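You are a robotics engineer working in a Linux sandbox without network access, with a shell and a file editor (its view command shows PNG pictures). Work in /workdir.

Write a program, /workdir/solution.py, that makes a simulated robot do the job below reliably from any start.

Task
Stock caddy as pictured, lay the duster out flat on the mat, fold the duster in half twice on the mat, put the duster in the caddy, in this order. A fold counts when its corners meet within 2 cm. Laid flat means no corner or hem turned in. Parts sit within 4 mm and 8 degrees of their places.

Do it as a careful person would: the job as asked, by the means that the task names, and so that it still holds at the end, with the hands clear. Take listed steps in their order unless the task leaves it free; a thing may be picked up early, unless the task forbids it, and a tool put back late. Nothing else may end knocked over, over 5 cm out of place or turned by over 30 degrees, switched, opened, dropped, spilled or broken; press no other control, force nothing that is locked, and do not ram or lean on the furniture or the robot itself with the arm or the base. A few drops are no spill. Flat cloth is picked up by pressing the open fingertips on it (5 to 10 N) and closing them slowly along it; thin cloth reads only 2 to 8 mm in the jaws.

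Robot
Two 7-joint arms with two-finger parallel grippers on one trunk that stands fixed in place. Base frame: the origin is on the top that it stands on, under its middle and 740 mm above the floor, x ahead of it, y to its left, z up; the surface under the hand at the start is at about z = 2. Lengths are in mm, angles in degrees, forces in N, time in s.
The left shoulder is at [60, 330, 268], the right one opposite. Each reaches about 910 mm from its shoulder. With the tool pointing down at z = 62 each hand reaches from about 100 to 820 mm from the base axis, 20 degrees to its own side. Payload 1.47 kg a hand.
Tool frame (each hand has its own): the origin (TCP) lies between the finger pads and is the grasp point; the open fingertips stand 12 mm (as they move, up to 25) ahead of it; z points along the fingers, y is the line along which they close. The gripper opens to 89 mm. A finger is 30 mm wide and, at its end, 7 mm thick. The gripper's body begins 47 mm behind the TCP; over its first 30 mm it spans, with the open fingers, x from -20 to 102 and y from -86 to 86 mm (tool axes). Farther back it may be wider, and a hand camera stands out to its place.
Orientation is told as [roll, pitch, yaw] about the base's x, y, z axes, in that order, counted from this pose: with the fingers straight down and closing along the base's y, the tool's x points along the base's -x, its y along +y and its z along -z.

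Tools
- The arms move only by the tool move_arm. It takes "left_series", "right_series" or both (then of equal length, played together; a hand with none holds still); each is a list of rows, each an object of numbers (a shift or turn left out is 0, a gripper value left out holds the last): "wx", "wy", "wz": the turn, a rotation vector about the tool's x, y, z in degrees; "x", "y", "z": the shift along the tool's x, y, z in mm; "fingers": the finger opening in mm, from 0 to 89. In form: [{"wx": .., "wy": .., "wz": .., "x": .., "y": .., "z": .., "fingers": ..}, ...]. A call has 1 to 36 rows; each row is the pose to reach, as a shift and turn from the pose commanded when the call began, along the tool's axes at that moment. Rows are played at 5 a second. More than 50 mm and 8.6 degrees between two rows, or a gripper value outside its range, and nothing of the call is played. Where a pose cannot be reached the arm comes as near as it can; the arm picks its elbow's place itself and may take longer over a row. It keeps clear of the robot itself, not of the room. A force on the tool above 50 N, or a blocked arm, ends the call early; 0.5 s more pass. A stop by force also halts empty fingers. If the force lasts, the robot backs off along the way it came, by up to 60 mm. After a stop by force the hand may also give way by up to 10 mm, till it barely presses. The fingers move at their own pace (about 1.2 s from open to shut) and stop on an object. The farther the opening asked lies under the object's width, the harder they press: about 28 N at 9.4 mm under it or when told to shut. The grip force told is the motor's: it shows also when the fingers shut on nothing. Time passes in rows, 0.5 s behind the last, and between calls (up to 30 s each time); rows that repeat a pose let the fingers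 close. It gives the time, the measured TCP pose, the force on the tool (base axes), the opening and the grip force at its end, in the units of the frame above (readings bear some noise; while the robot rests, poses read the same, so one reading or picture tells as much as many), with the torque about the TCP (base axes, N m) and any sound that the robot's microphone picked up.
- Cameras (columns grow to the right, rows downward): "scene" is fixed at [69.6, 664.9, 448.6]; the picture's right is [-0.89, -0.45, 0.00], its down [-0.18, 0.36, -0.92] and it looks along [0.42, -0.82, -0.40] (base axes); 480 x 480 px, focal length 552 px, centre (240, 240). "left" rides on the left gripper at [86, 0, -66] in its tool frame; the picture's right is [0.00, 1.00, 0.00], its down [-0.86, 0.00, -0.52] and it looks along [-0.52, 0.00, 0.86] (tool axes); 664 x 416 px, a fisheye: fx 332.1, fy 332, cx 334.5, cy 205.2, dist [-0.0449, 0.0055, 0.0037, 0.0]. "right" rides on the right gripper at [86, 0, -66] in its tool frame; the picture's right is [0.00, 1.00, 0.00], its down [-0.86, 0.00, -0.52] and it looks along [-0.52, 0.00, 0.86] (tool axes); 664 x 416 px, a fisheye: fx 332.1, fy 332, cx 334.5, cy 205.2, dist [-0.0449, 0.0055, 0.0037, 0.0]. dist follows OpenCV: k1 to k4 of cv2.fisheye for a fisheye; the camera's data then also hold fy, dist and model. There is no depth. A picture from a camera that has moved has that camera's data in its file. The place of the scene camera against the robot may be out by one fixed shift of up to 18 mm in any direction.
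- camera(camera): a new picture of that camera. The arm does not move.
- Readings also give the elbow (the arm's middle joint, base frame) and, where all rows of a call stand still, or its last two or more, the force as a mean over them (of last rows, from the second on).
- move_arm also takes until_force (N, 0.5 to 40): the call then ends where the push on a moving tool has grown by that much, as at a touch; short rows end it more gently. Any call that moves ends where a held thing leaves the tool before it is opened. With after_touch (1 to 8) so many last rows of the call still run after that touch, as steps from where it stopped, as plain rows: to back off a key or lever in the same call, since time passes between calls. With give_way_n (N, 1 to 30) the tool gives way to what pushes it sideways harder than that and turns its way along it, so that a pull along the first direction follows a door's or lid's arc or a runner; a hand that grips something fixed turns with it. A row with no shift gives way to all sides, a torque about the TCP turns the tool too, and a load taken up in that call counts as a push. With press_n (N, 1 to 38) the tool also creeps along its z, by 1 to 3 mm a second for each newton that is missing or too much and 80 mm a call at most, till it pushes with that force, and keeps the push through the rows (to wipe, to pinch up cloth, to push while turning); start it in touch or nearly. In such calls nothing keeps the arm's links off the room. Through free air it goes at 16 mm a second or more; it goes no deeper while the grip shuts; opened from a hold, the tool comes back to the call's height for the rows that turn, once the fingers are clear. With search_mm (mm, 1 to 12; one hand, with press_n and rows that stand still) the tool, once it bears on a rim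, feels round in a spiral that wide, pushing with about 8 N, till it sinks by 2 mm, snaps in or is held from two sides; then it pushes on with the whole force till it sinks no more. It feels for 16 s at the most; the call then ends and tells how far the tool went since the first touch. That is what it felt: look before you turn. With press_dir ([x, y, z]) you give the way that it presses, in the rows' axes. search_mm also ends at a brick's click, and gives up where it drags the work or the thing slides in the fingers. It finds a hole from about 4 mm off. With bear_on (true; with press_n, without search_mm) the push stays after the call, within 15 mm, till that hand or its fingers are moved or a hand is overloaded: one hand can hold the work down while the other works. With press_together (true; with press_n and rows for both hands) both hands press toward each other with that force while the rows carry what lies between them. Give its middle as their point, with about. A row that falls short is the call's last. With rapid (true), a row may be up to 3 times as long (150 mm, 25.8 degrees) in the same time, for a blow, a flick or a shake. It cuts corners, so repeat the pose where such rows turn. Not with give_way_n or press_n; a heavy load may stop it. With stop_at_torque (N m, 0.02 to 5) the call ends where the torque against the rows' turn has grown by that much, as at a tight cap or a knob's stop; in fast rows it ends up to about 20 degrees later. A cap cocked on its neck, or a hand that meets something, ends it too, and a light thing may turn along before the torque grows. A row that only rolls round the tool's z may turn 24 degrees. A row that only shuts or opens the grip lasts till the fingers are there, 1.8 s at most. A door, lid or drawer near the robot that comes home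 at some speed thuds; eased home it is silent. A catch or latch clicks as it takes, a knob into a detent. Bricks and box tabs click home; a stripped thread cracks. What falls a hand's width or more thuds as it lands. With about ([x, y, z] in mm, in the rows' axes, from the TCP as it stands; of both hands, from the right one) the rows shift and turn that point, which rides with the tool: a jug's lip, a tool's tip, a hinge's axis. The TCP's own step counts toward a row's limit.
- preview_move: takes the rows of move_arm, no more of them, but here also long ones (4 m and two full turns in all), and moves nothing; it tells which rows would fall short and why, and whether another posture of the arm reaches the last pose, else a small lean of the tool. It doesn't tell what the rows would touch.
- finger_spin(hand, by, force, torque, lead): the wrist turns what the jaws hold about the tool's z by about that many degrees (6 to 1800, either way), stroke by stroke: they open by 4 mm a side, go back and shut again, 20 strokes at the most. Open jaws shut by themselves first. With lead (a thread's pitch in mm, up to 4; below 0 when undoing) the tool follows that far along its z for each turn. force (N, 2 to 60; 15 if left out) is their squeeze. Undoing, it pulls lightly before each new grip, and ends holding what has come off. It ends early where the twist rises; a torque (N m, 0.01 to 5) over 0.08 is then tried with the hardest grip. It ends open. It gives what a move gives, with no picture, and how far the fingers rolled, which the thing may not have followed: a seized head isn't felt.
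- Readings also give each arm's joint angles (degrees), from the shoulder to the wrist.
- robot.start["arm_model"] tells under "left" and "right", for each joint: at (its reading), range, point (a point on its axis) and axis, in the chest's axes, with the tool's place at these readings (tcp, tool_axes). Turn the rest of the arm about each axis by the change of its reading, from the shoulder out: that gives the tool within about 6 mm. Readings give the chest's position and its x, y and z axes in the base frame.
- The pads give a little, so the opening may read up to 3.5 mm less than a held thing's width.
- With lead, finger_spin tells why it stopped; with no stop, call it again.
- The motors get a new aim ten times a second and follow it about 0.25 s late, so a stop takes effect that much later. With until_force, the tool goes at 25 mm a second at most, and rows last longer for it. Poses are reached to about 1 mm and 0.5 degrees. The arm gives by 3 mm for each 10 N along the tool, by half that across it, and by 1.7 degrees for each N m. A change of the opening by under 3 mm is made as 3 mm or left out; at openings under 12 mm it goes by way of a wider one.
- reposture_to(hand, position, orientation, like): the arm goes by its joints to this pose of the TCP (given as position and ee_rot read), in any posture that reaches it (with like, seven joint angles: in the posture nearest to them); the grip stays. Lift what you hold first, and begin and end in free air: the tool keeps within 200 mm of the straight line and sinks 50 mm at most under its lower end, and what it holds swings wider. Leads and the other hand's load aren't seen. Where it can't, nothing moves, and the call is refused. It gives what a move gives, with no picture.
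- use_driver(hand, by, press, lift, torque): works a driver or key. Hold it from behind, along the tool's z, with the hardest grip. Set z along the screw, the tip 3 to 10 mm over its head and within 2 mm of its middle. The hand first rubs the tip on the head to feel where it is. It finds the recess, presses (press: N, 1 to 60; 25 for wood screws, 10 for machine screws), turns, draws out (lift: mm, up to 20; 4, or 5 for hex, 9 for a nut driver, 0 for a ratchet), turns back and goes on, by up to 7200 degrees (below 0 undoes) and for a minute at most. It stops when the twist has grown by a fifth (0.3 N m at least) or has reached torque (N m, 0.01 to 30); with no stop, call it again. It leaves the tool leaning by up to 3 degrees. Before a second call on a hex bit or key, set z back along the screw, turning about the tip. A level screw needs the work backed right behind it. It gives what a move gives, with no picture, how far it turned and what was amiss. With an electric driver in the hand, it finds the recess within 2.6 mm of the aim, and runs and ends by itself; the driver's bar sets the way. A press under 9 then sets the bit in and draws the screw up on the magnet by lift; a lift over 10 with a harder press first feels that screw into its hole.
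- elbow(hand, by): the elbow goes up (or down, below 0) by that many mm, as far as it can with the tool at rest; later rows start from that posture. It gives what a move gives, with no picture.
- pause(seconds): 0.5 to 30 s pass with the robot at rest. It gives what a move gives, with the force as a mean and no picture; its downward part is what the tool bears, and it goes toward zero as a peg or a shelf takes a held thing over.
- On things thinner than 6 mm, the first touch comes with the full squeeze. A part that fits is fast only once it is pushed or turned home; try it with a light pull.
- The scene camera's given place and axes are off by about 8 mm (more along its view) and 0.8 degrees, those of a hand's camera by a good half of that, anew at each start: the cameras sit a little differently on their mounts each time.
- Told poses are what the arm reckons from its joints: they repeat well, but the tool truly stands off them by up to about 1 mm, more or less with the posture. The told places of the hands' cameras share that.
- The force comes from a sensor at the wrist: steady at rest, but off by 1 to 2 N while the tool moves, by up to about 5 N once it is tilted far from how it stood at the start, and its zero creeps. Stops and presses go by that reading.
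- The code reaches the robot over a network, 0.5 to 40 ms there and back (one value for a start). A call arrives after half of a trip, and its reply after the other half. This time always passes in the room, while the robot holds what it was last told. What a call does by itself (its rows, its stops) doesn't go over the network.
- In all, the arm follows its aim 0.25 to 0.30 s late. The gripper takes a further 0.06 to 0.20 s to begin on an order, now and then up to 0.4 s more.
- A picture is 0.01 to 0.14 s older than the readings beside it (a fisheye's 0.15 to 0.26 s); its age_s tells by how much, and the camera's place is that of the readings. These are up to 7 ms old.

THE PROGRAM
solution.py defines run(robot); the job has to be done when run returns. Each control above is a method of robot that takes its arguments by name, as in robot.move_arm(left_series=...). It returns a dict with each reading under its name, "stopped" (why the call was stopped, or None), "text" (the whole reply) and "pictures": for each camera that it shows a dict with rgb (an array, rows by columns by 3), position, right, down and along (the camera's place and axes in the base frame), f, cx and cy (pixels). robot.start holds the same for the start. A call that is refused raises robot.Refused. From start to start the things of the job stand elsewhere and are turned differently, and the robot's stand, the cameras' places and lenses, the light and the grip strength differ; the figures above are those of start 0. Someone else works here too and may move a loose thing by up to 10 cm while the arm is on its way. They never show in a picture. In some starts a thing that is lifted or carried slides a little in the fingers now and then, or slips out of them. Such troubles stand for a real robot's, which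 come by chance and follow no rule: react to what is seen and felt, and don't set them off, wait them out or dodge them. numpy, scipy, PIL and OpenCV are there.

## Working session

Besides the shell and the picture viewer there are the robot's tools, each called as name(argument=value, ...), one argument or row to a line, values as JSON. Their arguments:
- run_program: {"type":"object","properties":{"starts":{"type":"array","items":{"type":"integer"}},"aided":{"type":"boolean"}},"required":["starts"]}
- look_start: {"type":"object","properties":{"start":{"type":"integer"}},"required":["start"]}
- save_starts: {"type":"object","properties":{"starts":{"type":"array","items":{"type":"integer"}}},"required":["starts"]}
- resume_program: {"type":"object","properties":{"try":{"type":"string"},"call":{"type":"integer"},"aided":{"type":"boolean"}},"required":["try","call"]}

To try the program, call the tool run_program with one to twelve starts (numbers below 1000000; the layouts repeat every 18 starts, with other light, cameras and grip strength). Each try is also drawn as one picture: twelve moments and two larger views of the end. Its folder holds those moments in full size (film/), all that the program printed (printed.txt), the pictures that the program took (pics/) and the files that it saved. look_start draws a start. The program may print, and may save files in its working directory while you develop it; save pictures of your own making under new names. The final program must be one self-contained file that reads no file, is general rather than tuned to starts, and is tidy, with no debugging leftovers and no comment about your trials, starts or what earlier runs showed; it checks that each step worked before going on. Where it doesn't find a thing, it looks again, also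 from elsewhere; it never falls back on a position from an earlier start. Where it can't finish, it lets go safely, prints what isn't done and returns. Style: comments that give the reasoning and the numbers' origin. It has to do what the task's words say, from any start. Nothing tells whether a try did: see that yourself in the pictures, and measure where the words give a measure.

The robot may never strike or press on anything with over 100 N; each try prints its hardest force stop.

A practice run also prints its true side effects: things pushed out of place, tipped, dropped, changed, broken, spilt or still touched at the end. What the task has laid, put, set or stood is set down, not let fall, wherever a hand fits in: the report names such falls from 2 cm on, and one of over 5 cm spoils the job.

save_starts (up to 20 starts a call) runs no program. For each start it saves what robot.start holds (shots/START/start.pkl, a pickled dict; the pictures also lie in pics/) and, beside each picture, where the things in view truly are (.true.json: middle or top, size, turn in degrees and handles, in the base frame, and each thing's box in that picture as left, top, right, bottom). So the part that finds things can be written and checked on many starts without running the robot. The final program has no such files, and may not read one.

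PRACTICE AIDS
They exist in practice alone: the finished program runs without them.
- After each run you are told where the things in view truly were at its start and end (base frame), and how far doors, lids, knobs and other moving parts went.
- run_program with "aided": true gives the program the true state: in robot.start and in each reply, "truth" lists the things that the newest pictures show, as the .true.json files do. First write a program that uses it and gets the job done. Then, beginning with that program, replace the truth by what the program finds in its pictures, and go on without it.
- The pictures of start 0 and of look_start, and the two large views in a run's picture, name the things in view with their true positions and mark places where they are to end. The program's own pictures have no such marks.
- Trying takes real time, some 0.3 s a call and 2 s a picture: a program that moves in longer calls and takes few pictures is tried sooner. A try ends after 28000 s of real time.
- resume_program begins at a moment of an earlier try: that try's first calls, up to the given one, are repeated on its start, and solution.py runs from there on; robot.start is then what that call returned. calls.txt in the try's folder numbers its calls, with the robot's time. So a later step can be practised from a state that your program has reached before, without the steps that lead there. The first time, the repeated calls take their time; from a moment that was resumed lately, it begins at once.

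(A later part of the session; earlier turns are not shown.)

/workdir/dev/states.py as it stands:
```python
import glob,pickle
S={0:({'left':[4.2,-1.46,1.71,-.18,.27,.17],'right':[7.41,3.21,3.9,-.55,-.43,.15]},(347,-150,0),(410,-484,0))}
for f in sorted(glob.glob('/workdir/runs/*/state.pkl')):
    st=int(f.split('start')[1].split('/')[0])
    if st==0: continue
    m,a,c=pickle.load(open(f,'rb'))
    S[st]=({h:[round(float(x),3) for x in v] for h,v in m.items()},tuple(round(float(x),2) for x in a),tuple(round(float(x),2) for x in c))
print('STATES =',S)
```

```bash
cd /workdir; cat dev/p8_*.py; cat dev/dbg.py; cat dev/d2.py; cat dev/mk.sh
```

```text
# ---------------------------------------------------------------------------------------------
# Handling the duster
# ---------------------------------------------------------------------------------------------

PINCH = 30.0        # the opening from which a pleat is pinched up beside a hem
WIDE_PINCH = 41.0   # from this one, three strips wide, the two strips nearest to the middle rise
PINCH_FORCE = 8.0   # within the 5 to 10 N advised
PIN_FORCE = 5.0     # one fingertip holds the cloth down with this while the other moves
LIGHT_FORCE = 3.0   # enough for the fingertips to take the cloth along
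INSET = 22.0        # this far inside a hem, both open fingertips stand on the cloth
SIDES = {"left": 1, "right": -1}
CLEAR_Z = 110.0     # an empty hand passes over the duster at this height
FIRM_PLEAT = 1.55   # a pleat reads 2 mm in the jaws; what reads less is a bare edge, and slips


def tips_at(point, z, yaw, lean=(0.0, 0.0)):
    """The pose that has the shut fingertips at height z over a point."""
    pose = Pose(at_height(point, z), yaw, lean)
    return pose.moved(-tip_reach(0) * pose.axes[:, 2])


def touching(point, yaw, lean=(0.0, 0.0)):
    """The pose that has the fingertips on the cloth; leaning, they stand on one end of their 30 mm edge."""
    pose = tips_at(point, CLOTH_Z, yaw, lean)
    return pose.moved(15 * pose.axes[:, 0] * np.clip(10 * pose.axes[2, 0], -1, 1))


def closing(opening):
    """The openings, 3 mm apart, by which fingertips on the cloth gather a whole number of strips from each side.

    Gathering more would raise the next strip on one side only, and the pleat would be off its line.
    """
    end = opening % (2 * STRIP)
    if end < 12:
        return [*np.arange(opening - 3, 11, -3), 6.0, 0.0, 0.0, 0.0]
    return [*np.linspace(opening, end, int(opening - end) // 3 + 1)[1:], end, end, end]


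def finger_rows(opening, openings, still=0):
    """Rows that slide the fingers over the cloth; `still` is the side of the tool's y whose finger stays put.

    The tool follows fingertips that draw back as they open. The tiny shifts make the rows timed; plain ones
    would move the fingers at full speed.
    """
    return [{"fingers": float(f), "y": still * float(opening - f) / 2,
             "z": max(tip_reach(opening) - tip_reach(f), 0.0) + 0.01 * k} for k, f in enumerate(openings)]


def middle_of(station):
    return np.mean([pose.position[:2] for pose in station.values()], axis=0)


class ClothHands:
    """The moves that all work on the duster is made of. A station is a pose for each hand that takes part."""

    def __init__(self, bench):
        self.bench, self.arms = bench, bench.arms

    def leeway(self, stations, opening=PINCH):
        """How far a series of stations stays from the arms' limits, the furniture and the other arm."""
        arms, margins = self.arms, []
        # A hand that holds the cloth can't unwind its wrist on the way.
        wound = {h: arms.unwound(h, pose).yaw - pose.yaw for h, pose in stations[0].items()}
        between = [{h: a[h].toward(b[h], share) for h in a} for a, b in zip(stations, stations[1:])
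                   for share in np.linspace(0, 1, 2 + int(dist(middle_of(a), middle_of(b)) // 25))[1:-1]]
        for station in stations + between:
            margins.append(arms.gap(**{h: station.get(h, self.bench.parking(h)) for h in HANDS}))
            for hand, pose in station.items():
                points = hand_points(pose, opening)
                margins += [arms.ease(hand, pose), self.bench.room(points), self.bench.caddy_room(points),
                            WRIST_RANGE - abs(pose.yaw + wound[hand] - arms.mid_yaw(hand, pose.position))]
            if min(margins) < 0:
                break
        return min(margins)

    def best(self, plans, opening=PINCH):
        """Of (merit, stations, plan), the plan of most merit that the arms have room for, or None.

        Checking the room takes time, so `stations` is a function that gives them. 20 mm of room is plenty.
        """
        most, chosen = -np.inf, None
        for merit, stations, plan in sorted(plans, key=lambda plan: -plan[0]):
            if merit > most and (room := self.leeway(stations(), opening)) > 0:
                if merit - max(20 - room, 0) / 10 > most:
                    most, chosen = merit - max(20 - room, 0) / 10, plan
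        return chosen

    def viewpoint(self, hand, eye):
        """The pose for a view from `eye`, or from near it, that is clear of all else and needs least turning."""
        options = []
        for aside in ((0, 0, 0), (70, 0, 0), (70, -70, 0), (70, 70, 0), (140, 0, 0), (140, -100, 0)):
            for yaw in range(0, 360, 15):
                # With this tilt what lies under the camera shows above the picture's middle, clear of the fingers.
                tilt = 23.0 + np.degrees(bearing(yaw) @ aside[:2] / eye[2])
                pose = self.arms.unwound(hand, camera_pose(eye + aside, yaw, tilt))
                options.append((abs(pose.yaw - self.arms.aim[hand].yaw) + 3 * np.linalg.norm(aside)
                                + 30 * max(30 - self.leeway([{hand: pose}], OPEN), 0), pose))
        return min(options, key=lambda option: option[0])[1]

    def look(self, middle, height=430.0, z=CLOTH_Z):
        """The duster, seen from straight above; where it isn't, the mat and the table beside it are tried."""
        places = [self.bench.mat.world(place) for place in ((0, 0), (0, 350), (-60, -300), (200, 400))]
        sheet = None
        for _ in range(3 + len(places)):
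            hand = "left" if middle[1] > -260 and self.arms.radius("left", middle) > 260 else "right"
            self.bench.park(other(hand))
            self.bench.move(hand, self.viewpoint(hand, at_height(middle, height)), CLEAR_Z, fingers=OPEN)
            view = self.bench.look(hand)
            found = find_duster(view)
            if found is not None:
                sheet = Sheet(view, found, z)
                if dist(sheet.middle, middle[:2]) < (100 if sheet.whole else 15):
                    break
                middle = sheet.middle
            elif places:
                middle, height = places.pop(0), 480.0
        if not sheet:
            raise Trouble("the duster was not found")
        pw(self.arms,'LOOK %.2f'%sheet.share)  #DBG
        log('   ',sheet.is_flat(),*sheet.dbg,np.array(sheet.box).round(),sheet.size.round(),[round(c.flaw,1) for c in sheet.corners if c.flaw<5])  #DBG
        return sheet

    def approach(self, station, opening, holding):
        """Bring the hands down until their fingertips touch the cloth; gives the torques felt before that."""
        arms = self.arms
        if not holding:
            for hand in set(HANDS) - set(station):
                self.bench.park(hand)
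            # Each hand may stand where the other has to go; then one clears out first.
            if len(station) == 2 and max(arms.gap(**{h: station[h].at_z(CLEAR_Z)}) for h in HANDS) < 60:
                self.bench.park("left")
        for hand in sorted(station, key=lambda h: -arms.gap(**{h: station[h]})):
            self.bench.move(hand, station[hand].at_z(CLEAR_Z), CLEAR_Z, fingers=opening)
            arms.square_up(hand)
        arms.go_both({h: [pose.moved(UP * 45)] for h, pose in station.items()})
        arms.call("pause", seconds=0.5)
        idle = {h: arms.torque(h) for h in station}
        for hand, pose in station.items():
            arms.follow({hand: [pose.moved(UP * -8)]}, step=5.0, until_force=2.5)
        return idle

    def pinch(self, station, opening=PINCH, holding=()):
        """Press the open fingertips on the cloth and close them along it; gives the hands that stayed empty."""
        arms = self.arms
        self.level(self.approach(station, opening, holding), opening)
        arms.press(dict.fromkeys(station, finger_rows(opening, closing(opening))), PINCH_FORCE)
        self.shut(station)
        return [hand for hand in station if not self.holds(hand, FIRM_PLEAT)]

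    def shut(self, hands):
        """Take the push off the fingertips, so that they drag no more cloth along, and shut them on the pleat."""
        arms = self.arms
        o=[arms.opening(h) for h in hands]  #DBG
        arms.follow({h: [arms.aim[h].moved(UP * 2)] for h in hands})
        arms.follow({h: [arms.aim[h].moved(UP * z) for z in (0, 0, 0, 2, 3)] for h in hands}, fingers=0)
        pw(arms,'pinched %s from %s'%([arms.opening(h) for h in hands],o))  #DBG

    def level(self, idle, opening):
        """Tilt the pressing hands till both fingertips bear.

        A third of a degree lifts one of them off; across a step between layers it takes several degrees.
        """
        arms = self.arms
        tilts, steps, turned = (dict.fromkeys(idle, value) for value in (0.0, 0.0, False))
        L=[]  #DBG
        for _ in range(6):
            arms.press({h: [{"wx": tilt}] * 3 for h, tilt in tilts.items()}, PINCH_FORCE)
            for h in idle:
                # The load's lever, as a share of the way from the middle to a fingertip.
                uneven = (arms.torque(h) - idle[h]) @ arms.aim[h].axes[:, 0] * 1000 / PINCH_FORCE / (opening / 2 + 3)
                L.append('%s%.1f'%(h[0],uneven))  #DBG
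                tilts[h] = 0.0
                if abs(uneven) > 0.5:
                    turned[h] |= uneven * steps[h] < 0
                    size = np.clip(abs(steps[h]) * (0.5 if turned[h] else 2.0), 0.35, 2.0)
                    tilts[h] = steps[h] = float(size * np.sign(uneven))
            if not any(tilts.values()):
                break
        log('  level',*L)  #DBG

    def holds(self, hand, least=0.9):
        return self.arms.opening(hand) > least

    def carry(self, stations, step=28.0):
        self.arms.go_both({h: [station[h] for station in stations] for h in stations[0]}, step=step)
        if not all(self.holds(hand) for hand in stations[0]):
            raise Trouble("the duster slipped out")

    def rise(self, hands):
        self.arms.go_both({h: [self.arms.aim[h].at_z(max(CLEAR_Z, self.arms.aim[h].position[2]))] for h in hands})

    def release(self, hands, opening=40.0):
        """Open the fingers lightly pressed on the cloth, which spreads the pleat out again."""
        self.arms.press(dict.fromkeys(hands, [{"fingers": f} for f in (0.0, 0.0, opening)]), LIGHT_FORCE)
        pw(self.arms,'released')  #DBG
        self.rise(hands)

    def tauten(self, most):
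        """Draw the hands apart, by `most` at most, until the cloth between them is just taut; gives by how much."""
        arms = self.arms
        before = arms.aim["left"].position - arms.aim["right"].position
        along, gained = at_height(unit(before[:2]), 0.0), 0.0
        arms.call("pause", seconds=0.5)
        slack = (arms.force("right") - arms.force("left")) @ along / 2
        for _ in range(4):
            arms.follow({h: [arms.aim[h].moved(side * (most - gained) / 2 * along)] for h, side in SIDES.items()},
                        step=4.0, until_force=2.0)
            stopped = arms.stopped
            arms.call("pause", seconds=0.5)
            gained = (arms.aim["left"].position - arms.aim["right"].position - before) @ along
            tension = (arms.force("right") - arms.force("left")) @ along / 2 - slack
            log('  taut %.0f + %.0f of %.0f tension %.1f (%.1f)'%(before@along,gained,most,tension,slack),bool(stopped))  #DBG
            # The sensor errs by as much while the tool moves, so only a pull that lasts at rest counts.
            if tension > 0.6 or not stopped:
                break
        # The two arms give by 0.3 mm for each newton.
        return gained - 2.0 - 0.6 * tension

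    def set_down(self):
        """After a mishap: lay down whatever still hangs from a hand, and let go of it there."""
        arms = self.arms
        for hand in sorted(HANDS, key=lambda h: arms.opening(h) < 20 and self.holds(h)):
            now = arms.aim[hand]
            if arms.opening(hand) < 20 and self.holds(hand) and now.position[2] > 60:
                ends = [tips_at(now.position[:2] + reach * bearing(way), 15.0, now.yaw)
                        for reach in (0.8 * now.position[2], 0.4 * now.position[2], 0.0) for way in range(0, 360, 30)]
                if arms.opening(other(hand)) > 20:
                    with suppress(Trouble):
                        self.bench.park(other(hand))
                arms.follow({hand: [next((end for end in ends if self.leeway([{hand: end}]) > 15), ends[-1])]})
            arms.set_fingers([hand], max(arms.opening(hand) // 1, 40.0))
            arms.follow({hand: [arms.aim[hand].at_z(max(CLEAR_Z, arms.aim[hand].position[2]))]})

    def slide(self, start, end):
        """Press the shut fingertips on the cloth and draw it over the table, from one station to another."""
        arms = self.arms
        self.approach(start, 0.0, ())
        arms.press({h: [{"z": 0.0}] * 2 for h in start}, LIGHT_FORCE)
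        shifts = {h: end[h].position - start[h].position for h in start}
        count = min(int(max(map(np.linalg.norm, shifts.values())) // 12) + 1, 35)
        shares = [*np.arange(1, count + 1) / count, 1.0]
        arms.press({h: arms.rows(h, [arms.aim[h].moved(shifts[h] * share) for share in shares]) for h in start},
                   LIGHT_FORCE)
        pw(arms,'slid %s %s'%(arms.stopped,[arms.force(h) for h in start]))  #DBG
        self.rise(start)


import json, time, pickle
T0=time.time()
def log(*a):
    with open('log.txt','a') as f: print('[%4.0f]'%(time.time()-T0),*a,file=f)
def truth(arms,n):
    r=None
    for t in arms.reading.get('truth',[]):
        if t['name']==n: r=t
    return r
def show(arms,h,tag=''):
    L=arms.reading; log(tag,'t=%.1f'%L['t'],h,L[h+'_position'],L[h+'_ee_rot'],'F',L[h+'_force'],'open',L[h+'_opening'],L[h+'_finger_force'],'q',[int(v) for v in L[h+'_joint angles']],arms.stopped or '')
def dus(arms,tag=''):
    d=truth(arms,'duster')
    if d: log(tag,'t=%.0f'%arms.reading['t'],'own',[[int(v) for v in c] for c in d['own_corners']],'open',d['lies_open'],'top',d['top_z'],{k:v for k,v in d.items() if k not in('name','own_corners','corners','lies_open','top_z','box','centre')} or '')
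np.set_printoptions(precision=2,suppress=True,linewidth=250,legacy='1.25')
def resumed(robot,start):
    if 'arm_model' not in robot.start:
        robot.start['arm_model']={'left':{'point':[[60,330,0]]},'right':{'point':[[60,-330,0]]}}
    b=Bench(robot); m,mat,caddy=STATES[start]
    for h in HANDS: b.mounts[h][:]=m[h]
    b.leaflet=(-240,212); b.mat=Frame(*mat); b.caddy=Frame(*caddy)
    return b
def own(arms): return np.array(truth(arms,'duster')['own_corners'])
def pw(a,tag):
    d=truth(a,'duster')
    if not d: return log(tag,'t %.0f'%a.reading['t'],'open',a.opening('left'),a.opening('right'))
    o=own(a); log(tag,'t %.0f'%a.reading['t'],str(o.astype(int).tolist()).replace(' ',''),'AB %.0f DC %.0f AD %.0f BC %.0f AC %.0f BD %.0f'%tuple(dist(o[i],o[j]) for i,j in ((0,3),(1,2),(0,1),(3,2),(0,2),(3,1))),'top %d'%d['top_z'],d['lies_open'],'open',a.opening('left'),a.opening('right'))
def logitem(arms,item,s):
    t=truth(arms,item.name)
    if s.score>0.3 and t:
        e=(s.foot+s.axis*item.height/2-t['centre'])[:2]
        if s.score<0.5 or s.axis[2]<.5 or np.abs(e).max()>2.5: log('  see',item.name,'%.2f'%s.score,e.round(1),'LYING' if s.axis[2]<.5 else '')
    elif s.score>0.3: log('  see',item.name,'%.2f'%s.score,s.foot.round(),'LYING' if s.axis[2]<.5 else '')
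def run(robot):
    import traceback; log("clock",time.strftime("%H:%M:%S"))
    try: drive(robot)
    except Exception: log('CRASH',traceback.format_exc()[-900:])
def near(a,p):
    if not truth(a,'duster'): return ''
    d=np.linalg.norm(own(a)[:,:2]-p[:2],axis=1); return ' '.join('%s%d'%('ADCB'[k],d[k]) for k in np.argsort(d) if d[k]<60)
CAP=3900
class TimeUp(BaseException): pass
def run(robot):
    import traceback; log("clock",time.strftime("%H:%M:%S"))
    try: drive(robot)
    except TimeUp: log('TIMEUP')
    except Exception: log('CRASH',traceback.format_exc()[-900:])
def variant(a,n): return int(abs(sum(a.robot.start['left_position'])+sum(a.robot.start['right_position']))*10+.5)%n
def rehearse(f,sheet):
    a=f.arms; spine=bearing(wrap(sheet.box.angle,heading(-f.tail),90.))
    plan,side=f.best(f.stow_plans(sheet,spine),SPINE_PINCH) or (None,0)
    if not plan: return sheet
    grip=plan()[0]['right']; end=sheet.middle+(HALF/2-2*STRIP)*spine
    st=[{'right':p} for p in (grip,plan()[1]['right'],*(tips_at(end-g*spine,MAT_Z+z,grip.yaw,lean_toward(-spine,15*(g>0))) for g,z in lay_path(2*STRIP)))]
    if f.leeway(st)<0: log('no rehearsal'); return sheet
    log('REHEARSE',side); f.take_spine(st[0],side); f.carry(st[1:3],step=18.); a.call('pause',seconds=2.5); pw(a,'hung')
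    f.carry(st[3:],step=15.); pw(a,'down'); f.leave_spine(side)
    s=f.look(sheet.middle,330.,PACK_Z); f.is_pack(s,2); f.bench.park('left'); return s
def drive(robot):
    b=Bench(robot); a=b.arms
    views=b.survey(); log('t',b.arms.reading['t'],b.mat,b.caddy,b.leaflet)
    pickle.dump((b.mounts,tuple(b.mat),tuple(b.caddy)),open('state.pkl','wb'))
    mid=find_duster(views[0])
    Stocker(b,views).stock()
    b.relocate_leaflet(); log('STOCKED',a.reading['t'],b.leaflet); f=Folder(b)
    f.put_away(np.array(mid,float)); log('DONE',a.reading['t'])
    for h in HANDS: b.park(h)
#!/bin/sh
# development build: all parts, the logging helpers and a driver
cd /workdir; python3 dev/states.py > /tmp/states.py; cat dev/p[0-9]_*.py dev/q[0-9]_*.py dev/dbg.py /tmp/states.py "$@" > solution.py 2>/dev/null; python3 -m py_compile solution.py && date
```

```bash
cd /workdir; cat dev/p0_*.py dev/p1_*.py
```

```text
"""Stock the cleaning caddy, lay the duster flat, fold it twice and put it in the caddy.

Lengths are in mm, angles in degrees, forces in N, all in the base frame.
"""
from collections import Counter, namedtuple
from contextlib import suppress
from functools import cache, partial
from itertools import permutations, product

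import cv2
import numpy as np
from scipy import ndimage
from scipy.optimize import least_squares, minimize
from scipy.spatial.transform import Rotation

HANDS = ("left", "right")
UP = np.array([0.0, 0.0, 1.0])


class Trouble(Exception):
    """A step that did not work out."""


def other(hand):
    return "left" if hand == "right" else "right"


def unit(v):
    v = np.asarray(v, float)
    return v / (np.linalg.norm(v, axis=-1, keepdims=True) + 1e-12)


def dist(a, b):
    return float(np.linalg.norm(np.subtract(a, b)))


def heading(v):
    return float(np.degrees(np.arctan2(v[1], v[0])))


def bearing(angle):
    """The level unit vector with that heading."""
    return np.array([np.cos(np.radians(angle)), np.sin(np.radians(angle))])


def leftward(v):
    """A level vector turned by a quarter turn to the left."""
    v = np.asarray(v, float)
    return np.stack([-v[..., 1], v[..., 0]], -1)


def wrap(angle, about=0.0, period=360.0):
    return about + (angle - about + period / 2) % period - period / 2


def at_height(xy, z):
    xy = np.asarray(xy, float)[..., :2]
    return np.concatenate([xy, np.broadcast_to(z, xy.shape[:-1])[..., None]], -1)


def turn(vector):
    """The rotation matrix of a rotation vector in degrees."""
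    return Rotation.from_rotvec(np.asarray(vector, float), degrees=True).as_matrix()


# ---------------------------------------------------------------------------------------------
# Poses and motion
# ---------------------------------------------------------------------------------------------

TOOL_DOWN = np.diag([-1.0, 1.0, -1.0])    # the tool's axes at roll = pitch = yaw = 0
CAMERA_AT = np.array([86.0, 0.0, -66.0])  # a hand camera in its tool frame
CAMERA_TILT = 31.0                        # it looks this far across the tool's z
ROW_TURN = 8.0                            # a row may turn 8.6 degrees
WRIST_RANGE = 165.0                       # the last joint ends at 175 degrees
OPEN = 89.0
# From the arm model: the sixth joint lies 247 mm behind the TCP and 76 mm aside, toward the base,
# and the elbow's range lets it be 139 to 648 mm from the shoulder.
WRIST_BEHIND, WRIST_OFFSET, STRETCH = 247.0, 76.0, (135.0, 640.0)
SHOULDER_Z, UPPER_ARM, FOREARM = 268.0, 298.0, 351.0


class Pose(namedtuple("Pose", "position yaw lean")):
    """A tool pose: fingers down, turned by yaw, then leant by a level rotation vector."""

    def __new__(cls, position, yaw, lean=(0.0, 0.0)):
        return super().__new__(cls, np.array(position, float), float(yaw), np.array(lean, float))

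    @property
    def axes(self):
        return turn([*self.lean, 0.0]) @ turn([0.0, 0.0, self.yaw]) @ TOOL_DOWN

    @classmethod
    def from_axes(cls, position, axes):
        pivot = np.cross(-UP, axes[:, 2])
        angle = np.degrees(np.arctan2(np.linalg.norm(pivot), -axes[2, 2]))
        lean = angle * unit(pivot)
        return cls(position, heading(-(turn(-lean) @ axes)[:, 0]), lean[:2])

    def moved(self, shift):
        return Pose(self.position + shift, self.yaw, self.lean)

    def at(self, position):
        return Pose(position, self.yaw, self.lean)

    def at_z(self, z):
        return self.at(at_height(self.position, z))

    def toward(self, other, share):
        return Pose(*(a + share * (b - a) for a, b in zip(self, other)))


def lean_toward(direction, angle):
    """The lean that makes the fingers point that far toward a level direction."""
    return -angle * leftward(unit(np.asarray(direction)[:2]))


def camera_pose(camera, yaw, tilt=CAMERA_TILT):
    """The tool pose that puts its camera at a point; with the full tilt it looks straight down."""
    pose = Pose(camera, yaw, lean_toward(bearing(yaw), -tilt))
    return pose.moved(-pose.axes @ CAMERA_AT)


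def tip_reach(opening):
    """How far the fingertips stand ahead of the TCP: 12 when open, 25 when shut, along an arc."""
    return float(np.interp(opening, [0, 20, 40, 60, 75, 89], [25.0, 24.5, 23.0, 20.0, 16.5, 12.0]))


class Arms:
    """Both arms, driven by absolute poses; keeps the newest readings."""

    def __init__(self, robot):
        self.robot = robot
        self.reading = dict(robot.start)
        self.stopped = None
        self.base = {h: np.array(robot.start["arm_model"][h]["point"][0][:2]) for h in HANDS}
        self.aim = {h: self.pose(h) for h in HANDS}  # the pose last commanded, which rows count from

    def call(self, control, **arguments):
        if time.time()-T0>CAP: raise TimeUp  #DBG
        try:
            reply = getattr(self.robot, control)(**arguments)
        except self.robot.Refused as why:
            raise Trouble(f"{control} was refused: {why}") from None
        self.reading.update(reply)
        self.stopped = reply["stopped"]
        return reply

    def opening(self, hand):
        return self.reading[hand + "_opening"]

    def squeeze(self, hand):
        return self.reading[hand + "_finger_force"]

    def force(self, hand):
        return np.array(self.reading[hand + "_force"])

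    def torque(self, hand):
        return np.array(self.reading[hand + "_ft_torque"])

    def radius(self, hand, point):
        return dist(point[:2], self.base[hand])

    def mid_yaw(self, hand, point):
        """The yaw that has the last joint in mid-range: the camera faces away from the arm's base."""
        return heading(point[:2] - self.base[hand]) + (180.0 if hand == "left" else -180.0)

    def wrist(self, hand, point, yaw):
        """About how far from its middle the last joint stands at such a pose."""
        return abs(wrap(yaw - self.mid_yaw(hand, np.asarray(point))))

    def stretch(self, hand, pose):
        """How far the upright arm's sixth joint is from its shoulder."""
        flange = pose.position - WRIST_BEHIND * pose.axes[:, 2]
        return float(np.hypot(self.radius(hand, flange) - WRIST_OFFSET, flange[2] - SHOULDER_Z))

    def ease(self, hand, pose):
        """How far a pose is from the limits of the upright arm, in mm or degrees; below 0 it is beyond one."""
        flange, stretch = pose.position - WRIST_BEHIND * pose.axes[:, 2], self.stretch(hand, pose)
        return min(self.radius(hand, flange) - 160, stretch - STRETCH[0], STRETCH[1] - stretch,
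                   WRIST_RANGE - self.wrist(hand, flange, pose.yaw))

    def drawn_in(self, hand, pose):
        """The pose, moved toward the arm's base as far as it takes to reach it at its height."""
        inward = at_height(unit(self.base[hand] - pose.position[:2]), 0.0)
        while self.stretch(hand, pose) > STRETCH[1] and self.radius(hand, pose.position) > 400:
            pose = pose.moved(3 * inward)
        return pose

    def spheres(self, hand, pose):
        """Middles and radii of spheres round the upright arm; the joints' housings stand out sideways."""
        shoulder = at_height(self.base[hand], SHOULDER_Z)
        flange = pose.position - WRIST_BEHIND * pose.axes[:, 2]
        outward = at_height(unit((flange - shoulder)[:2]), 0.0)
        wrist = flange - WRIST_OFFSET * unit(outward - pose.axes[:, 2] * (outward @ pose.axes[:, 2]))
        stretch, line = dist(wrist, shoulder), unit(wrist - shoulder)
        along = np.clip((stretch ** 2 + UPPER_ARM ** 2 - FOREARM ** 2) / (2 * stretch), -UPPER_ARM, UPPER_ARM)
        elbow = shoulder + along * line + np.sqrt(UPPER_ARM ** 2 - along ** 2) * np.cross(line, np.cross(UP, outward))
        middles = [*np.linspace(shoulder, shoulder - UP * 200, 3), *np.linspace(shoulder, elbow, 4)[1:],
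                   *np.linspace(elbow, wrist, 5)[1:], *np.linspace(flange, pose.position, 4),
                   *(pose.position + pose.axes @ part for part in (CAMERA_AT, (0, 45, -50), (0, -45, -50)))]
        return np.array(middles), np.array([140, 65, 65, 100, 100, 110, 70, 70, 70, 90, 55, 55, 55, 30, 35, 40, 40])

    def gap(self, **poses):
        """The room between the arms, with the hands at these poses or else where they are."""
        (a, ra), (b, rb) = (self.spheres(h, poses.get(h, self.aim[h])) for h in HANDS)
        return float((np.linalg.norm(a[:, None] - b, axis=2) - ra[:, None] - rb).min())

    def pose(self, hand):
        """The measured pose. Its yaw counts whole turns, so that no move winds past the wrist's stop."""
        axes = Rotation.from_euler("xyz", self.reading[hand + "_ee_rot"], degrees=True).as_matrix()
        pose = Pose.from_axes(self.reading[hand + "_position"], axes @ TOOL_DOWN)
        joint = self.reading[hand + "_joint angles"][6] * (1 if hand == "left" else -1)
        return Pose(pose.position, wrap(pose.yaw, self.mid_yaw(hand, pose.position) + joint), pose.lean)

    def unwound(self, hand, pose):
        return Pose(pose.position, wrap(pose.yaw, self.mid_yaw(hand, pose.position)), pose.lean)

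    def rows(self, hand, poses, fingers=None):
        now = self.aim[hand]
        back = now.axes.T
        rows = []
        for pose in poses:
            shift = back @ (pose.position - now.position)
            twist = Rotation.from_matrix(back @ pose.axes).as_rotvec(degrees=True)
            row = dict(zip(("x", "y", "z", "wx", "wy", "wz"), map(float, (*shift, *twist))))
            rows.append(row if fingers is None else dict(row, fingers=float(fingers)))
        return rows

    def follow(self, paths, step=45.0, fingers=None, **options):
        """Move through way poses, {hand: [pose, ...]}, `step` mm a row; two hands keep in step."""
        tracks = {h: [self.aim[h]] for h in paths}
        for goals in zip(*paths.values()):
            legs = {h: (tracks[h][-1], self.unwound(h, goal)) for h, goal in zip(paths, goals)}
            count = int(np.ceil(max(max(
                dist(a.position, b.position) / step,
                np.hypot(b.yaw - a.yaw, dist(a.lean, b.lean) * 1.1) / ROW_TURN, 0.01)
                for a, b in legs.values())))
            for h, (a, b) in legs.items():
                tracks[h] += [a.toward(b, k / count) for k in range(1, count + 1)]
        tracks = {h: track[1:] for h, track in tracks.items()}
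        while True:
            # A call has 36 rows at most, and its turn must stay under half a revolution.
            count = min(36, *(len(track) for track in tracks.values()))
            while any(abs(track[count - 1].yaw - track[0].yaw) > 150 for track in tracks.values()):
                count -= 1
            series = {h + "_series": self.rows(h, track[:count], fingers) for h, track in tracks.items()}
            self.call("move_arm", **series, **options)
            ends = {h: track[count - 1] for h, track in tracks.items()}
            tracks = {h: track[count:] for h, track in tracks.items()}
            self.track_aims(ends)
            if self.stopped or any(self.missed(h, end) for h, end in ends.items()):
                return False
            if not any(tracks.values()):
                return True

    def track_aims(self, goals):
        """The arm ends up to 1 mm beside its aim, at random; so trust the goal, unless it gave up on it."""
        for hand, goal in goals.items():
            now = self.pose(hand)
            goal = Pose(goal.position, wrap(goal.yaw, now.yaw), goal.lean)
            off = self.stopped or dist(now.position, goal.position) > 4 or self.missed(hand, goal)
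            self.aim[hand] = goal.toward(now, 1.0 if off else 0.2)

    def missed(self, hand, goal):
        now = self.pose(hand)
        twist = np.degrees(Rotation.from_matrix(now.axes.T @ goal.axes).magnitude())
        return dist(now.position, goal.position) > 8 or twist > 4

    def go(self, hand, *poses, **options):
        self.go_both({hand: poses}, **options)

    def go_both(self, paths, **options):
        if not self.follow(paths, **options):
            raise Trouble(f"{' and '.join(paths)} hand did not arrive: {self.stopped or 'out of reach'}")

    def can_reach(self, hand, *poses):
        """Ask the robot whether the way through these poses is open to the arm."""
        track = [self.aim[hand]]
        for pose in poses:
            a, b = track[-1], self.unwound(hand, pose)
            count = int(abs(b.yaw - a.yaw) // 60) + 1
            track += [a.toward(b, k / count) for k in range(1, count + 1)]
        reply = self.robot.preview_move(**{hand + "_series": self.rows(hand, track[1:])})
        return "fall short" not in reply["text"]

    def square_up(self, hand, tolerance=30.0):
        """Undo the elbow's drift, which brings joints to their stops and swings the wrist toward the other arm."""
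        joints, pose = self.reading[hand + "_joint angles"], self.aim[hand]
        if max(abs(joints[2]), abs(joints[4])) > tolerance:
            side = 1 if hand == "left" else -1
            upright = [-side * heading(pose.position[:2] - self.base[hand]), 0.0, 0.0, joints[3], 0.0, joints[5],
                       side * (pose.yaw - self.mid_yaw(hand, pose.position))]
            angles = Rotation.from_matrix(pose.axes @ TOOL_DOWN).as_euler("xyz", degrees=True)
            t=self.reading['t']  #DBG
            try:
                self.call("reposture_to", hand=hand, position=pose.position.tolist(), orientation=angles.tolist(),
                          like=[float(angle) for angle in upright])
            except Trouble as why:
                log(why)  #DBG
                return
            show(self,hand,'squared from %s in %.1f'%(np.round(joints),self.reading['t']-t))  #DBG
            self.track_aims({hand: pose})

    def set_fingers(self, hands, opening, **options):
        self.call("move_arm", **{h + "_series": [{"fingers": float(opening)}] for h in hands}, **options)

    def press(self, rows, force, **options):
        """Play rows, {hand: [row, ...]}, while the tools press along their z; they end where that took them."""
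        reply = self.call("move_arm", **{h + "_series": rows[h] for h in rows}, press_n=force, **options)
        self.aim.update({h: self.pose(h) for h in rows})
        return reply
```

```bash
cd /workdir; cat dev/p7_*.py dev/p9_*.py
```

```text
# ---------------------------------------------------------------------------------------------
# Seeing the duster
# ---------------------------------------------------------------------------------------------

SIDE = 274.0     # the duster is square; this is how it measures in a picture, lying flat
CLOTH_Z = 3.0    # the height of its outline where it lies flat
STRIP = 13.85    # it kinks in straight strips this wide, twenty to a side

# A corner of the outline: its two hems leave it `ahead` (counterclockwise) and `behind`, the cloth ends
# `blunt` mm short of where they meet, and `flaw` is small where it looks like one of the cloth's own.
Corner = namedtuple("Corner", "point index ahead behind blunt flaw")


def duster_mask(view):
    return view.colour((36, 60), sat=(0.42, 1.0), val=(0.08, 9.0))


def find_duster(view):
    """The middle of the largest yellow patch on the table, or None."""
    found = patches(TABLE.draw(view, duster_mask(view), 15.0) > 0.5, 4000 / TABLE.cell ** 2)
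    return TABLE.points[found[0]].mean(0) if found else None


class Sheet:
    """The duster as a view from above shows it: its outline and its corners."""

    def __init__(self, view, middle, z=CLOTH_Z):
        self.view = view
        self.grid = grid = Grid(middle - 300, middle + 300, 1.0)
        rgb = grid.draw(view, view.rgb, z)
        near = ndimage.binary_dilation(patches(grid.draw(view, duster_mask(view), z) > 0.5, 1)[0], iterations=4)
        # Red less blue, as a share of both, is 0.5 on the cloth in light and shade, and 0 on the table.
        yellow = ndimage.gaussian_filter((rgb[..., 0] - rgb[..., 2]) / (rgb[..., 0] + rgb[..., 2] + 0.02), 0.8)
        self.mask = ndimage.binary_fill_holes(patches(near & (yellow > 0.45 * np.median(yellow[near])), 1)[0])
        self.share = float(self.mask.sum()) / SIDE ** 2
        self.hidden = float(np.interp(self.share, (0.9, 0.97), (1, 0)))  # how likely more than a tip is out of sight
        self.middle = grid.points[self.mask].mean(0)
        self.depth = ndimage.distance_transform_edt(self.mask)
        self.outline = self.evenly(grid.outline(self.mask))
        outward = -leftward(self.along(np.arange(len(self.outline)), 4))
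        self.whole = view.sees(at_height(self.outline + 6 * outward, z)).mean() > 0.98
        # The smallest rectangle round it; of its four turns, the one nearest to the robot's own.
        centre, _, angle = cv2.minAreaRect(self.outline.astype(np.float32))
        self.box = Frame(*centre, wrap(angle, period=90))
        self.size = np.ptp(self.box.local(self.outline), axis=0)
        # What sticks out along its diagonals: far right, far left, near left and near right.
        self.quad = np.array([self.outline[np.argmax(self.outline @ bearing(self.box.angle + diagonal))]
                              for diagonal in (-45, 45, 135, 225)])
        # Hem 0 is the far one; the left, the near and the right one follow.
        self.hems = np.linalg.norm(np.roll(self.quad, -1, axis=0) - self.quad, axis=1)
        # How far each of these falls short of the rectangle's corner, along both sides together.
        self.blunt = (self.size - np.abs(2 * self.box.local(self.quad))).sum(1) / 2
        self.corners = self.find_corners()
        self.sharp = [any(c.flaw < 2.3 and c.blunt < 9 and dist(c.point, tip) < 14 for c in self.corners)
                      for tip in self.quad]

    @staticmethod
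    def evenly(points):
        """A closed outline, smoothed, counterclockwise and with a point every mm."""
        points = ndimage.gaussian_filter1d(points, 1.2, axis=0, mode="wrap")
        if np.sum(leftward(points) * np.roll(points, -1, 0)) < 0:
            points = points[::-1]
        points = np.vstack([points, points[:1]])
        way = np.concatenate([[0], np.cumsum(np.linalg.norm(np.diff(points, axis=0), axis=1))])
        return np.column_stack([np.interp(np.arange(0, way[-1], 1.0), way, points[:, k]) for k in range(2)])

    def at(self, index):
        return self.outline[np.asarray(index, int) % len(self.outline)]

    def along(self, index, span=8):
        return unit(self.at(np.add(index, span)) - self.at(np.subtract(index, span)))

    def inside(self, point, inset):
        """The place nearest to a point that lies so far inside the outline."""
        deep = self.grid.points[self.depth >= min(inset, self.depth.max())]
        return deep[np.argmin(np.linalg.norm(deep - point, axis=1))]

    def share_beyond(self, point, direction):
        """How much of the cloth's area shows beyond a point, in that direction."""
        return float(np.sum((self.grid.points[self.mask][::16] - point) @ direction > 0)) * 16 / SIDE ** 2

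    def tips(self):
        """Where the outline sticks out: the corners of its hull."""
        hull = cv2.convexHull(self.outline.astype(np.float32))
        return cv2.approxPolyDP(hull, 6.0, True)[:, 0].astype(float)

    def bends(self, span):
        """By how much the outline turns left at each of its points, from `span` before it to `span` after."""
        index = np.arange(len(self.outline))
        before, after = self.along(index - span, span - 1), self.along(index + span, span - 1)
        bend = np.degrees(np.arctan2(np.sum(leftward(before) * after, 1), np.sum(before * after, 1)))
        return ndimage.gaussian_filter1d(bend, span / 3.5, mode="wrap")

    def line(self, first, last):
        """The line through a stretch of outline: a point, the direction and how far the stretch strays."""
        points = self.at(np.arange(min(first, last), max(first, last)))
        middle = points.mean(0)
        direction = np.linalg.svd(points - middle, full_matrices=False)[2][0]
        direction *= np.sign(direction @ (self.at(last) - self.at(first)))
        return middle, direction, float(np.std((points - middle) @ leftward(direction)))

    def find_corners(self):
        """The outline's convex bends, best first: sharp ones, and at a coarser scale those with a curled tip."""
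        found = []
        for span, near, far, tip, penalty in ((7, 5, 32, 2.0, 0.0), (24, 24, 70, 17.0, 0.8)):
            bend = self.bends(span)
            for k in np.flatnonzero((bend > 45) & (bend == ndimage.maximum_filter1d(bend, 4 * span, mode="wrap"))):
                (a, u, stray_a), (b, v, stray_b) = self.line(k + near, k + far), self.line(k - near, k - far)
                angle = np.degrees(np.arccos(np.clip(u @ v, -1, 1)))
                if 40 < angle < 135:
                    point = a + u * np.linalg.solve(np.column_stack([u, -v]), b - a)[0]
                    blunt = np.linalg.norm(self.at(np.arange(k - near - 3, k + near + 4)) - point, axis=1).min()
                    flaw = abs(angle - 90) / 12 + max(blunt - tip, 0) / 1.5 + max(stray_a, stray_b) + penalty
                    found.append(Corner(point, int(k), u, v, float(blunt), float(flaw)))
        corners = []
        for corner in sorted(found, key=lambda corner: corner.flaw):
            if all(dist(corner.point, better.point) > 28 for better in corners):
                corners.append(corner)
        return corners

    def is_flat(self):
        """Whether it shows all of its square. The least that can be turned in, one strip or a corner cut that
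        far back, shortens a side or blunts a corner; a ridge leaves a notch in the outline."""
        notch = (self.size / 2 - np.abs(self.box.local(self.outline))).min(1)
        self.dbg=(self.hems.round(),self.blunt.round(),notch.max().round(1),''.join('.S'[int(v)] for v in self.sharp))  #DBG
        square = self.hems.min() > SIDE - 16 and self.blunt.max() < 16 and notch.max() < 12
        return self.whole and square and all(self.sharp)


# ---------------------------------------------------------------------------------------------
# Opening the duster
# ---------------------------------------------------------------------------------------------

TRAIL_LEAN = 20.0   # the fingers point back along cloth that they draw, so it isn't kinked at their tips
HEM_SPAN = SIDE - 2 * INSET
FLAP = 13.0         # a hem pinched at the inset hangs this far out of the jaws
HANG_Z = 335.0      # held beside two corners, the cloth hangs 245 mm down; held anyhow, up to this much
HANG_AT = np.array([335.0, 90.0])  # here it can be turned round clear of the leaflet and the arms
TO_MAT = -90        # the course from the free part of the table to the mat

# A place to pinch, the corner of the outline that it lies in if there is a clean one, and what it promises.
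Hold = namedtuple("Hold", "point tip corner merit")


class Pair(namedtuple("Pair", "middle heading span splay twists")):
    """Two hands on one line of the cloth, which runs with that heading from the right hand to the left one.

    They lean apart by `splay` to make room for their wrists; `twists` are their yaws less the heading.
    """

    def hands(self, lean):
        along = bearing(self.heading)
        return {h: (self.middle + side * self.span / 2 * along, self.heading + self.twists[h],
                    np.add(lean, lean_toward(-side * along, self.splay))) for h, side in SIDES.items()}

    def touching(self, lean=(0.0, 0.0)):
        return {h: touching(*place) for h, place in self.hands(lean).items()}

    def at(self, z, shift=(0.0, 0.0), lean=(0.0, 0.0)):
        return {h: tips_at(point + shift, z, yaw, tilt) for h, (point, yaw, tilt) in self.hands(lean).items()}

    def lifted(self):
        """The pair as it is carried: with some slack, and less the 15 mm a side that splayed fingers stand inward."""
        return self._replace(span=0.95 * (self.span - 30 * (self.splay > 0)))


def twist_choices():
    """A hand pinches the same pleat with its camera on either side."""
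    return [dict(zip(HANDS, halves)) for halves in product((0.0, 180.0), repeat=2)]


class Opener(ClothHands):
    """Opens the heap.

    Hung taut from two places and drawn down over the table, the cloth shows its own corners at the tail end.
    Hung from two of those, it lies open.
    """

    def __init__(self, bench):
        super().__init__(bench)
        self.tail = None         # the direction in which the part that hung lowest was laid
        self.sound_head = False  # whether the hem opposite is known to have nothing turned in
        self.chance = np.random.default_rng(0)  # breaks ties, so that a hold that fails isn't tried for ever

    def take(self, station, inward):
        """Pinch the cloth up; a hand that stays empty tries again, wider and farther inside."""
        empty = self.pinch(station)
        if empty:
            self.release(empty)
            again = {h: station[h].moved(at_height(4 * unit(inward - station[h].position[:2]), 0.0)) for h in empty}
            self.pinch(again, WIDE_PINCH, holding=set(station) - set(empty))
        if not all(self.holds(hand, FIRM_PLEAT) for hand in station):
            raise Trouble("the fingers came up empty")

    def holds_on(self, sheet):
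        corners = [corner for corner in sheet.corners if corner.flaw < 3.0]
        places = [(corner.point, corner) for corner in corners]
        places += [(tip, None) for tip in sheet.tips() if all(dist(tip, corner.point) > 30 for corner in corners)]
        for tip, corner in places:
            merit = 0.3 * self.chance.random()
            if corner:
                # A blunt corner of the open duster is turned in, and a pinch there would keep it so.
                merit += max(0.8 * min(3.5 - corner.flaw, 2.5) - 1.2 * (corner.blunt > 9 and sheet.share > 0.8), 0)
            if self.tail is not None:
                way = sheet.outline @ self.tail
                merit += 2.0 * sheet.hidden * (tip @ self.tail - way.min()) / np.ptp(way)
            yield Hold(sheet.inside(tip, INSET), tip, corner, merit)

    def trail_plans(self, sheet, holds):
        """Ways to hang the duster from one hand and draw it away from the robot, beside the leaflet."""
        back = lean_toward((-1, 0), TRAIL_LEAN)

        def stations(hand, grip, quarter, far, lane):
            yaw = wrap(180 + quarter, self.arms.mid_yaw(hand, np.array([350, lane])))
            return [{hand: pose} for pose in (
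                grip, grip.at_z(150), tips_at((180, lane), 375, yaw, back), tips_at((190, lane), 330, yaw, back),
                tips_at((far - 70, lane), 35, yaw, back / 2), tips_at((far, lane), 8, yaw))]

        for hold in holds:
            # In a heap no corner looks clean; what sticks out farthest is most likely one.
            merit = dist(hold.tip, sheet.middle) / 20 + hold.merit / 4 + hold.point[0] / 80
            inward = heading(sheet.middle - hold.point)
            for hand, quarter, lean, far, aside in product(HANDS, (0, 180), (0, 14, -14), (560, 510), (0, 50)):
                grip = touching(hold.point, inward + quarter, lean_toward(bearing(inward), lean))
                lane = max(self.bench.mat.y + self.bench.leaflet[1] + 60, 70) + aside
                plan = partial(stations, hand, self.arms.unwound(hand, grip), quarter, far, lane)
                yield merit + far / 100 - aside / 100 - abs(lean) / 20, plan, plan

    def trail(self, sheet, holds):
        plan = self.best(self.trail_plans(sheet, holds))
        if not plan:
            raise Trouble("no hand can get at the duster")
        stations = plan()
        log('TRAIL',[{h:(p.position.astype(int).tolist(),int(p.yaw)) for h,p in st.items()} for st in (stations[0],stations[-1])])  #DBG
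        self.take(stations[0], sheet.middle)
        self.tail = None
        self.carry(stations[1:3])
        self.arms.call("pause", seconds=0.5)
        pw(self.arms,'hanging')  #DBG
        self.carry(stations[3:])
        self.release(stations[0])
        self.tail, self.sound_head = np.array([-1.0, 0.0]), False
        return middle_of(stations[-1]) + 110 * self.tail

    def lift_stations(self, pair, goal):
        """From the pinch up to where the duster hangs free, with its line turned to the heading `goal`."""
        turn_by = wrap(goal - pair.heading)
        pair = pair._replace(heading=goal - turn_by)
        return [pair.touching(), pair.lifted().at(130.0), *(
            pair.lifted()._replace(heading=pair.heading + share * turn_by).at(
                130 + share * (HANG_Z - 130), share * (HANG_AT - pair.middle))
            for share in (1 / 3, 2 / 3, 1))]

    def pair_merit(self, sheet, first, second):
        """How likely two holds are the ends of a hem that has the cloth on its left."""
        span, outward = dist(first.point, second.point), -leftward(unit(second.point - first.point))
        # What lies right of the line ends up as a flap; where it reaches far, the line is likely a diagonal.
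        flap = sheet.share_beyond(first.point + INSET * outward, outward)
        across = np.interp(((sheet.outline - first.point) @ outward).max(), (40, 65), (0, 1))
        too_long = max(dist(first.tip, second.tip) - SIDE - 4, span - HEM_SPAN - 18, 0)
        # Where most of the cloth shows, a short hem has an end turned in.
        too_short = max(SIDE - 10 - dist(first.tip, second.tip), 0) * (sheet.share > 0.75)
        if span < 88 or flap > min(0.35 * sheet.share, 0.2):
            return None
        return (first.merit + second.merit + min(span, HEM_SPAN) / 60 - min(too_long / 8 + too_short / 10, 4)
                - 12 * flap - 2 * across)

    def pair_plans(self, sheet):
        """Ways to take the duster in both hands, with the course on which it is then laid."""
        for first, second in permutations(self.holds_on(sheet), 2):
            merit, line = self.pair_merit(sheet, first, second), second.point - first.point
            if merit is None:
                continue
            # A pleat runs along the hem where that shows, and else along the line.
            hems = first.corner and first.corner.ahead, second.corner and -second.corner.behind
            in_line = [hem is not None and hem @ unit(line) > 0.7 for hem in hems]
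            slants = [wrap(heading(hem) - heading(line)) if fits else 0.0 for hem, fits in zip(hems, in_line)]
            # Hung from both ends of a hem it will come down open; so then it is laid toward the mat.
            whole_hem = all(in_line) and sheet.share > 0.6 and abs(dist(first.tip, second.tip) - SIDE + 10) < 22
            # A hem known to be sound outweighs the tail's: the mat's edge will turn out what is tucked in there.
            sound = self.sound_head and self.tail is not None and leftward(unit(line)) @ self.tail > 0.7
            promise = 2 + (5.5 * sheet.hidden + 0.5) * (sound and sheet.share > 0.75)
            for way, halves, splay, to_mat in product((1, -1), twist_choices(), (0, 8, 16, 24), {False, whole_hem}):
                twists = {h: halves[h] + slant for h, slant in zip(("right", "left")[::way], slants)}
                pair = Pair(first.point + line / 2, heading(way * line), np.linalg.norm(line), splay, twists)
                course = TO_MAT if to_mat else 90 - 90 * way
                turn_by = abs(wrap(course + 90 * way - pair.heading))
                if turn_by < 125 and (not to_mat or self.can_lay_on_mat(way, halves["left"], halves["right"])):
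                    # A camera between the hands leaves fewer ways to lay the cloth down.
                    cramped = 0.3 * ((halves["left"] == 0) + (halves["right"] != 0))
                    yield (merit + promise * to_mat - splay / 16 - turn_by / 200 - cramped,
                           partial(self.lift_stations, pair, course + 90 * way), (pair, way, course))

    @cache
    def can_lay_on_mat(self, way, *twists):
        pair = Pair(HANG_AT, TO_MAT + 90 * way, HEM_SPAN + 8, 0, dict(zip(HANDS, twists)))
        return bool(self.best(self.lay_plans(pair, TO_MAT)))

    def lay_places(self, course):
        """Where a lay may end, with the merit of each place."""
        mat = self.bench.mat
        if course == TO_MAT:
            # A hem that lies on the table can't be drawn up the mat's edge, so it is put down beyond that.
            for x, over in product((20, 5, -10), (110, 85, 60, 160, 210)):
                yield x / 60 - abs(over - 110) / 100, mat.world((x, MAT_SIZE[1] / 2 - over))
        else:
            for x, y in product(range(200, 560, 30), mat.y + np.arange(160, 500, 35)):
                # Both hands get at all four corners if its middle comes to lie near (400, 80).
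                if (astray := (x, y) - 115 * bearing(course) - (400, 80))[0] ** 2 < 80 ** 2:
                    yield -np.linalg.norm(astray * (2, 1)) / 150, np.array([x, y])

    def lay_plans(self, pair, course):
        """Ways to draw the hanging duster down over the table, with room for its tail."""
        forward = bearing(course)
        back, ahead = lean_toward(-forward, TRAIL_LEAN), lean_toward(forward, 15.0)

        def stations(laid, travel, lean):
            # It comes down as fast as the hands go forward, and is then drawn on for what way is left.
            drop = min(travel - 25, 250 if abs(pair.span - HEM_SPAN) < 20 else 305)
            path = ((-travel, HANG_Z, lean * back), (5 - travel, drop, lean * back),
                    (drop - travel - 24, FLAP + 16, lean * back), (0, FLAP + 12, ahead),
                    # Dragged on, the flap would be turned in; so the hands come down backward, which turns it out.
                    (0, FLAP + 4, ahead), (-FLAP, 9, 0 * ahead))
            return [pair.at(HANG_Z), *(laid.at(z, x * forward, tilt) for x, z, tilt in path)]

        for (merit, end), travel, lean, splay in product(self.lay_places(course), (340, 310, 285), (1, 0),
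                                                         {0, 16, pair.splay}):
            # The tail needs room, and so does the stretching of the hem afterward.
            area = [end + x * forward + side * (pair.span / 2 + wider) * leftward(forward)
                    for x, wider in ((25 - travel, 0), (75 * (course != TO_MAT), 45 * (course == 0)))
                    for side in (-1, 1)]
            if self.bench.room(at_height(area, 0.0)) > 0:
                plan = partial(stations, pair._replace(middle=end, splay=splay), travel, lean)
                yield merit + travel / 70 + lean / 3 - splay / 12, plan, plan

    def lay(self, pair, way, course, sheet):
        stations = self.lift_stations(pair, course + 90 * way)
        log('PAIR way %d course %d span %.0f splay %d'%(way,course,pair.span,pair.splay),{h:(p.position[:2].astype(int).tolist(),int(p.yaw),near(self.arms,p.position)) for h,p in stations[0].items()})  #DBG
        self.take(stations[0], sheet.middle)
        self.tail = None
        self.carry(stations[1:])
        span = pair.lifted().span
        span += self.tauten(340.0 - span)
        pw(self.arms,'hanging')  #DBG
        # Now that the line is taut, the pleats run along it.
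        twists = {h: 180.0 * np.round(twist / 180) for h, twist in pair.twists.items()}
        plan = self.best(self.lay_plans(Pair(HANG_AT, course + 90 * way, span, pair.splay, twists), course))
        if not plan:
            raise Trouble("there is no room to lay the duster down")
        stations = plan()
        log('  lay',[{h[0]:p.position.astype(int).tolist() for h,p in st.items()} for st in (stations[1],stations[-1])])  #DBG
        self.carry(stations[1:2])
        self.arms.call("pause", seconds=0.7)
        self.carry(stations[2:5])
        self.carry(stations[5:], step=6.0)
        # Two single pleats read under 3.4 mm, and between them a hem that is all there comes taut at its length.
        self.sound_head = (course != TO_MAT and abs(span - HEM_SPAN) < 20
                           and max(map(self.arms.opening, HANDS)) < 3.4)
        self.release(HANDS)
        self.tail = -bearing(course)
        return middle_of(stations[-1]) + 100 * self.tail

    def open_further(self, sheet):
        """One step toward an open duster; gives about where it then lies. A heap is too small for two hands."""
        plan = self.best(self.pair_plans(sheet)) if self.tail is not None or sheet.share > 0.3 else None
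        return self.lay(*plan, sheet) if plan else self.trail(sheet, self.holds_on(sheet))

    def unfold(self, sheet):
        """Taken by its edges, a folded duster would stay folded; so its top layer is lifted by the middle."""
        points = sheet.box.world(np.array([(0, 0), (0, 30), (0, -30), (30, 0), (-30, 0)]))
        return self.trail(sheet, [Hold(point, sheet.middle, None, 0.0) for point in points])
```

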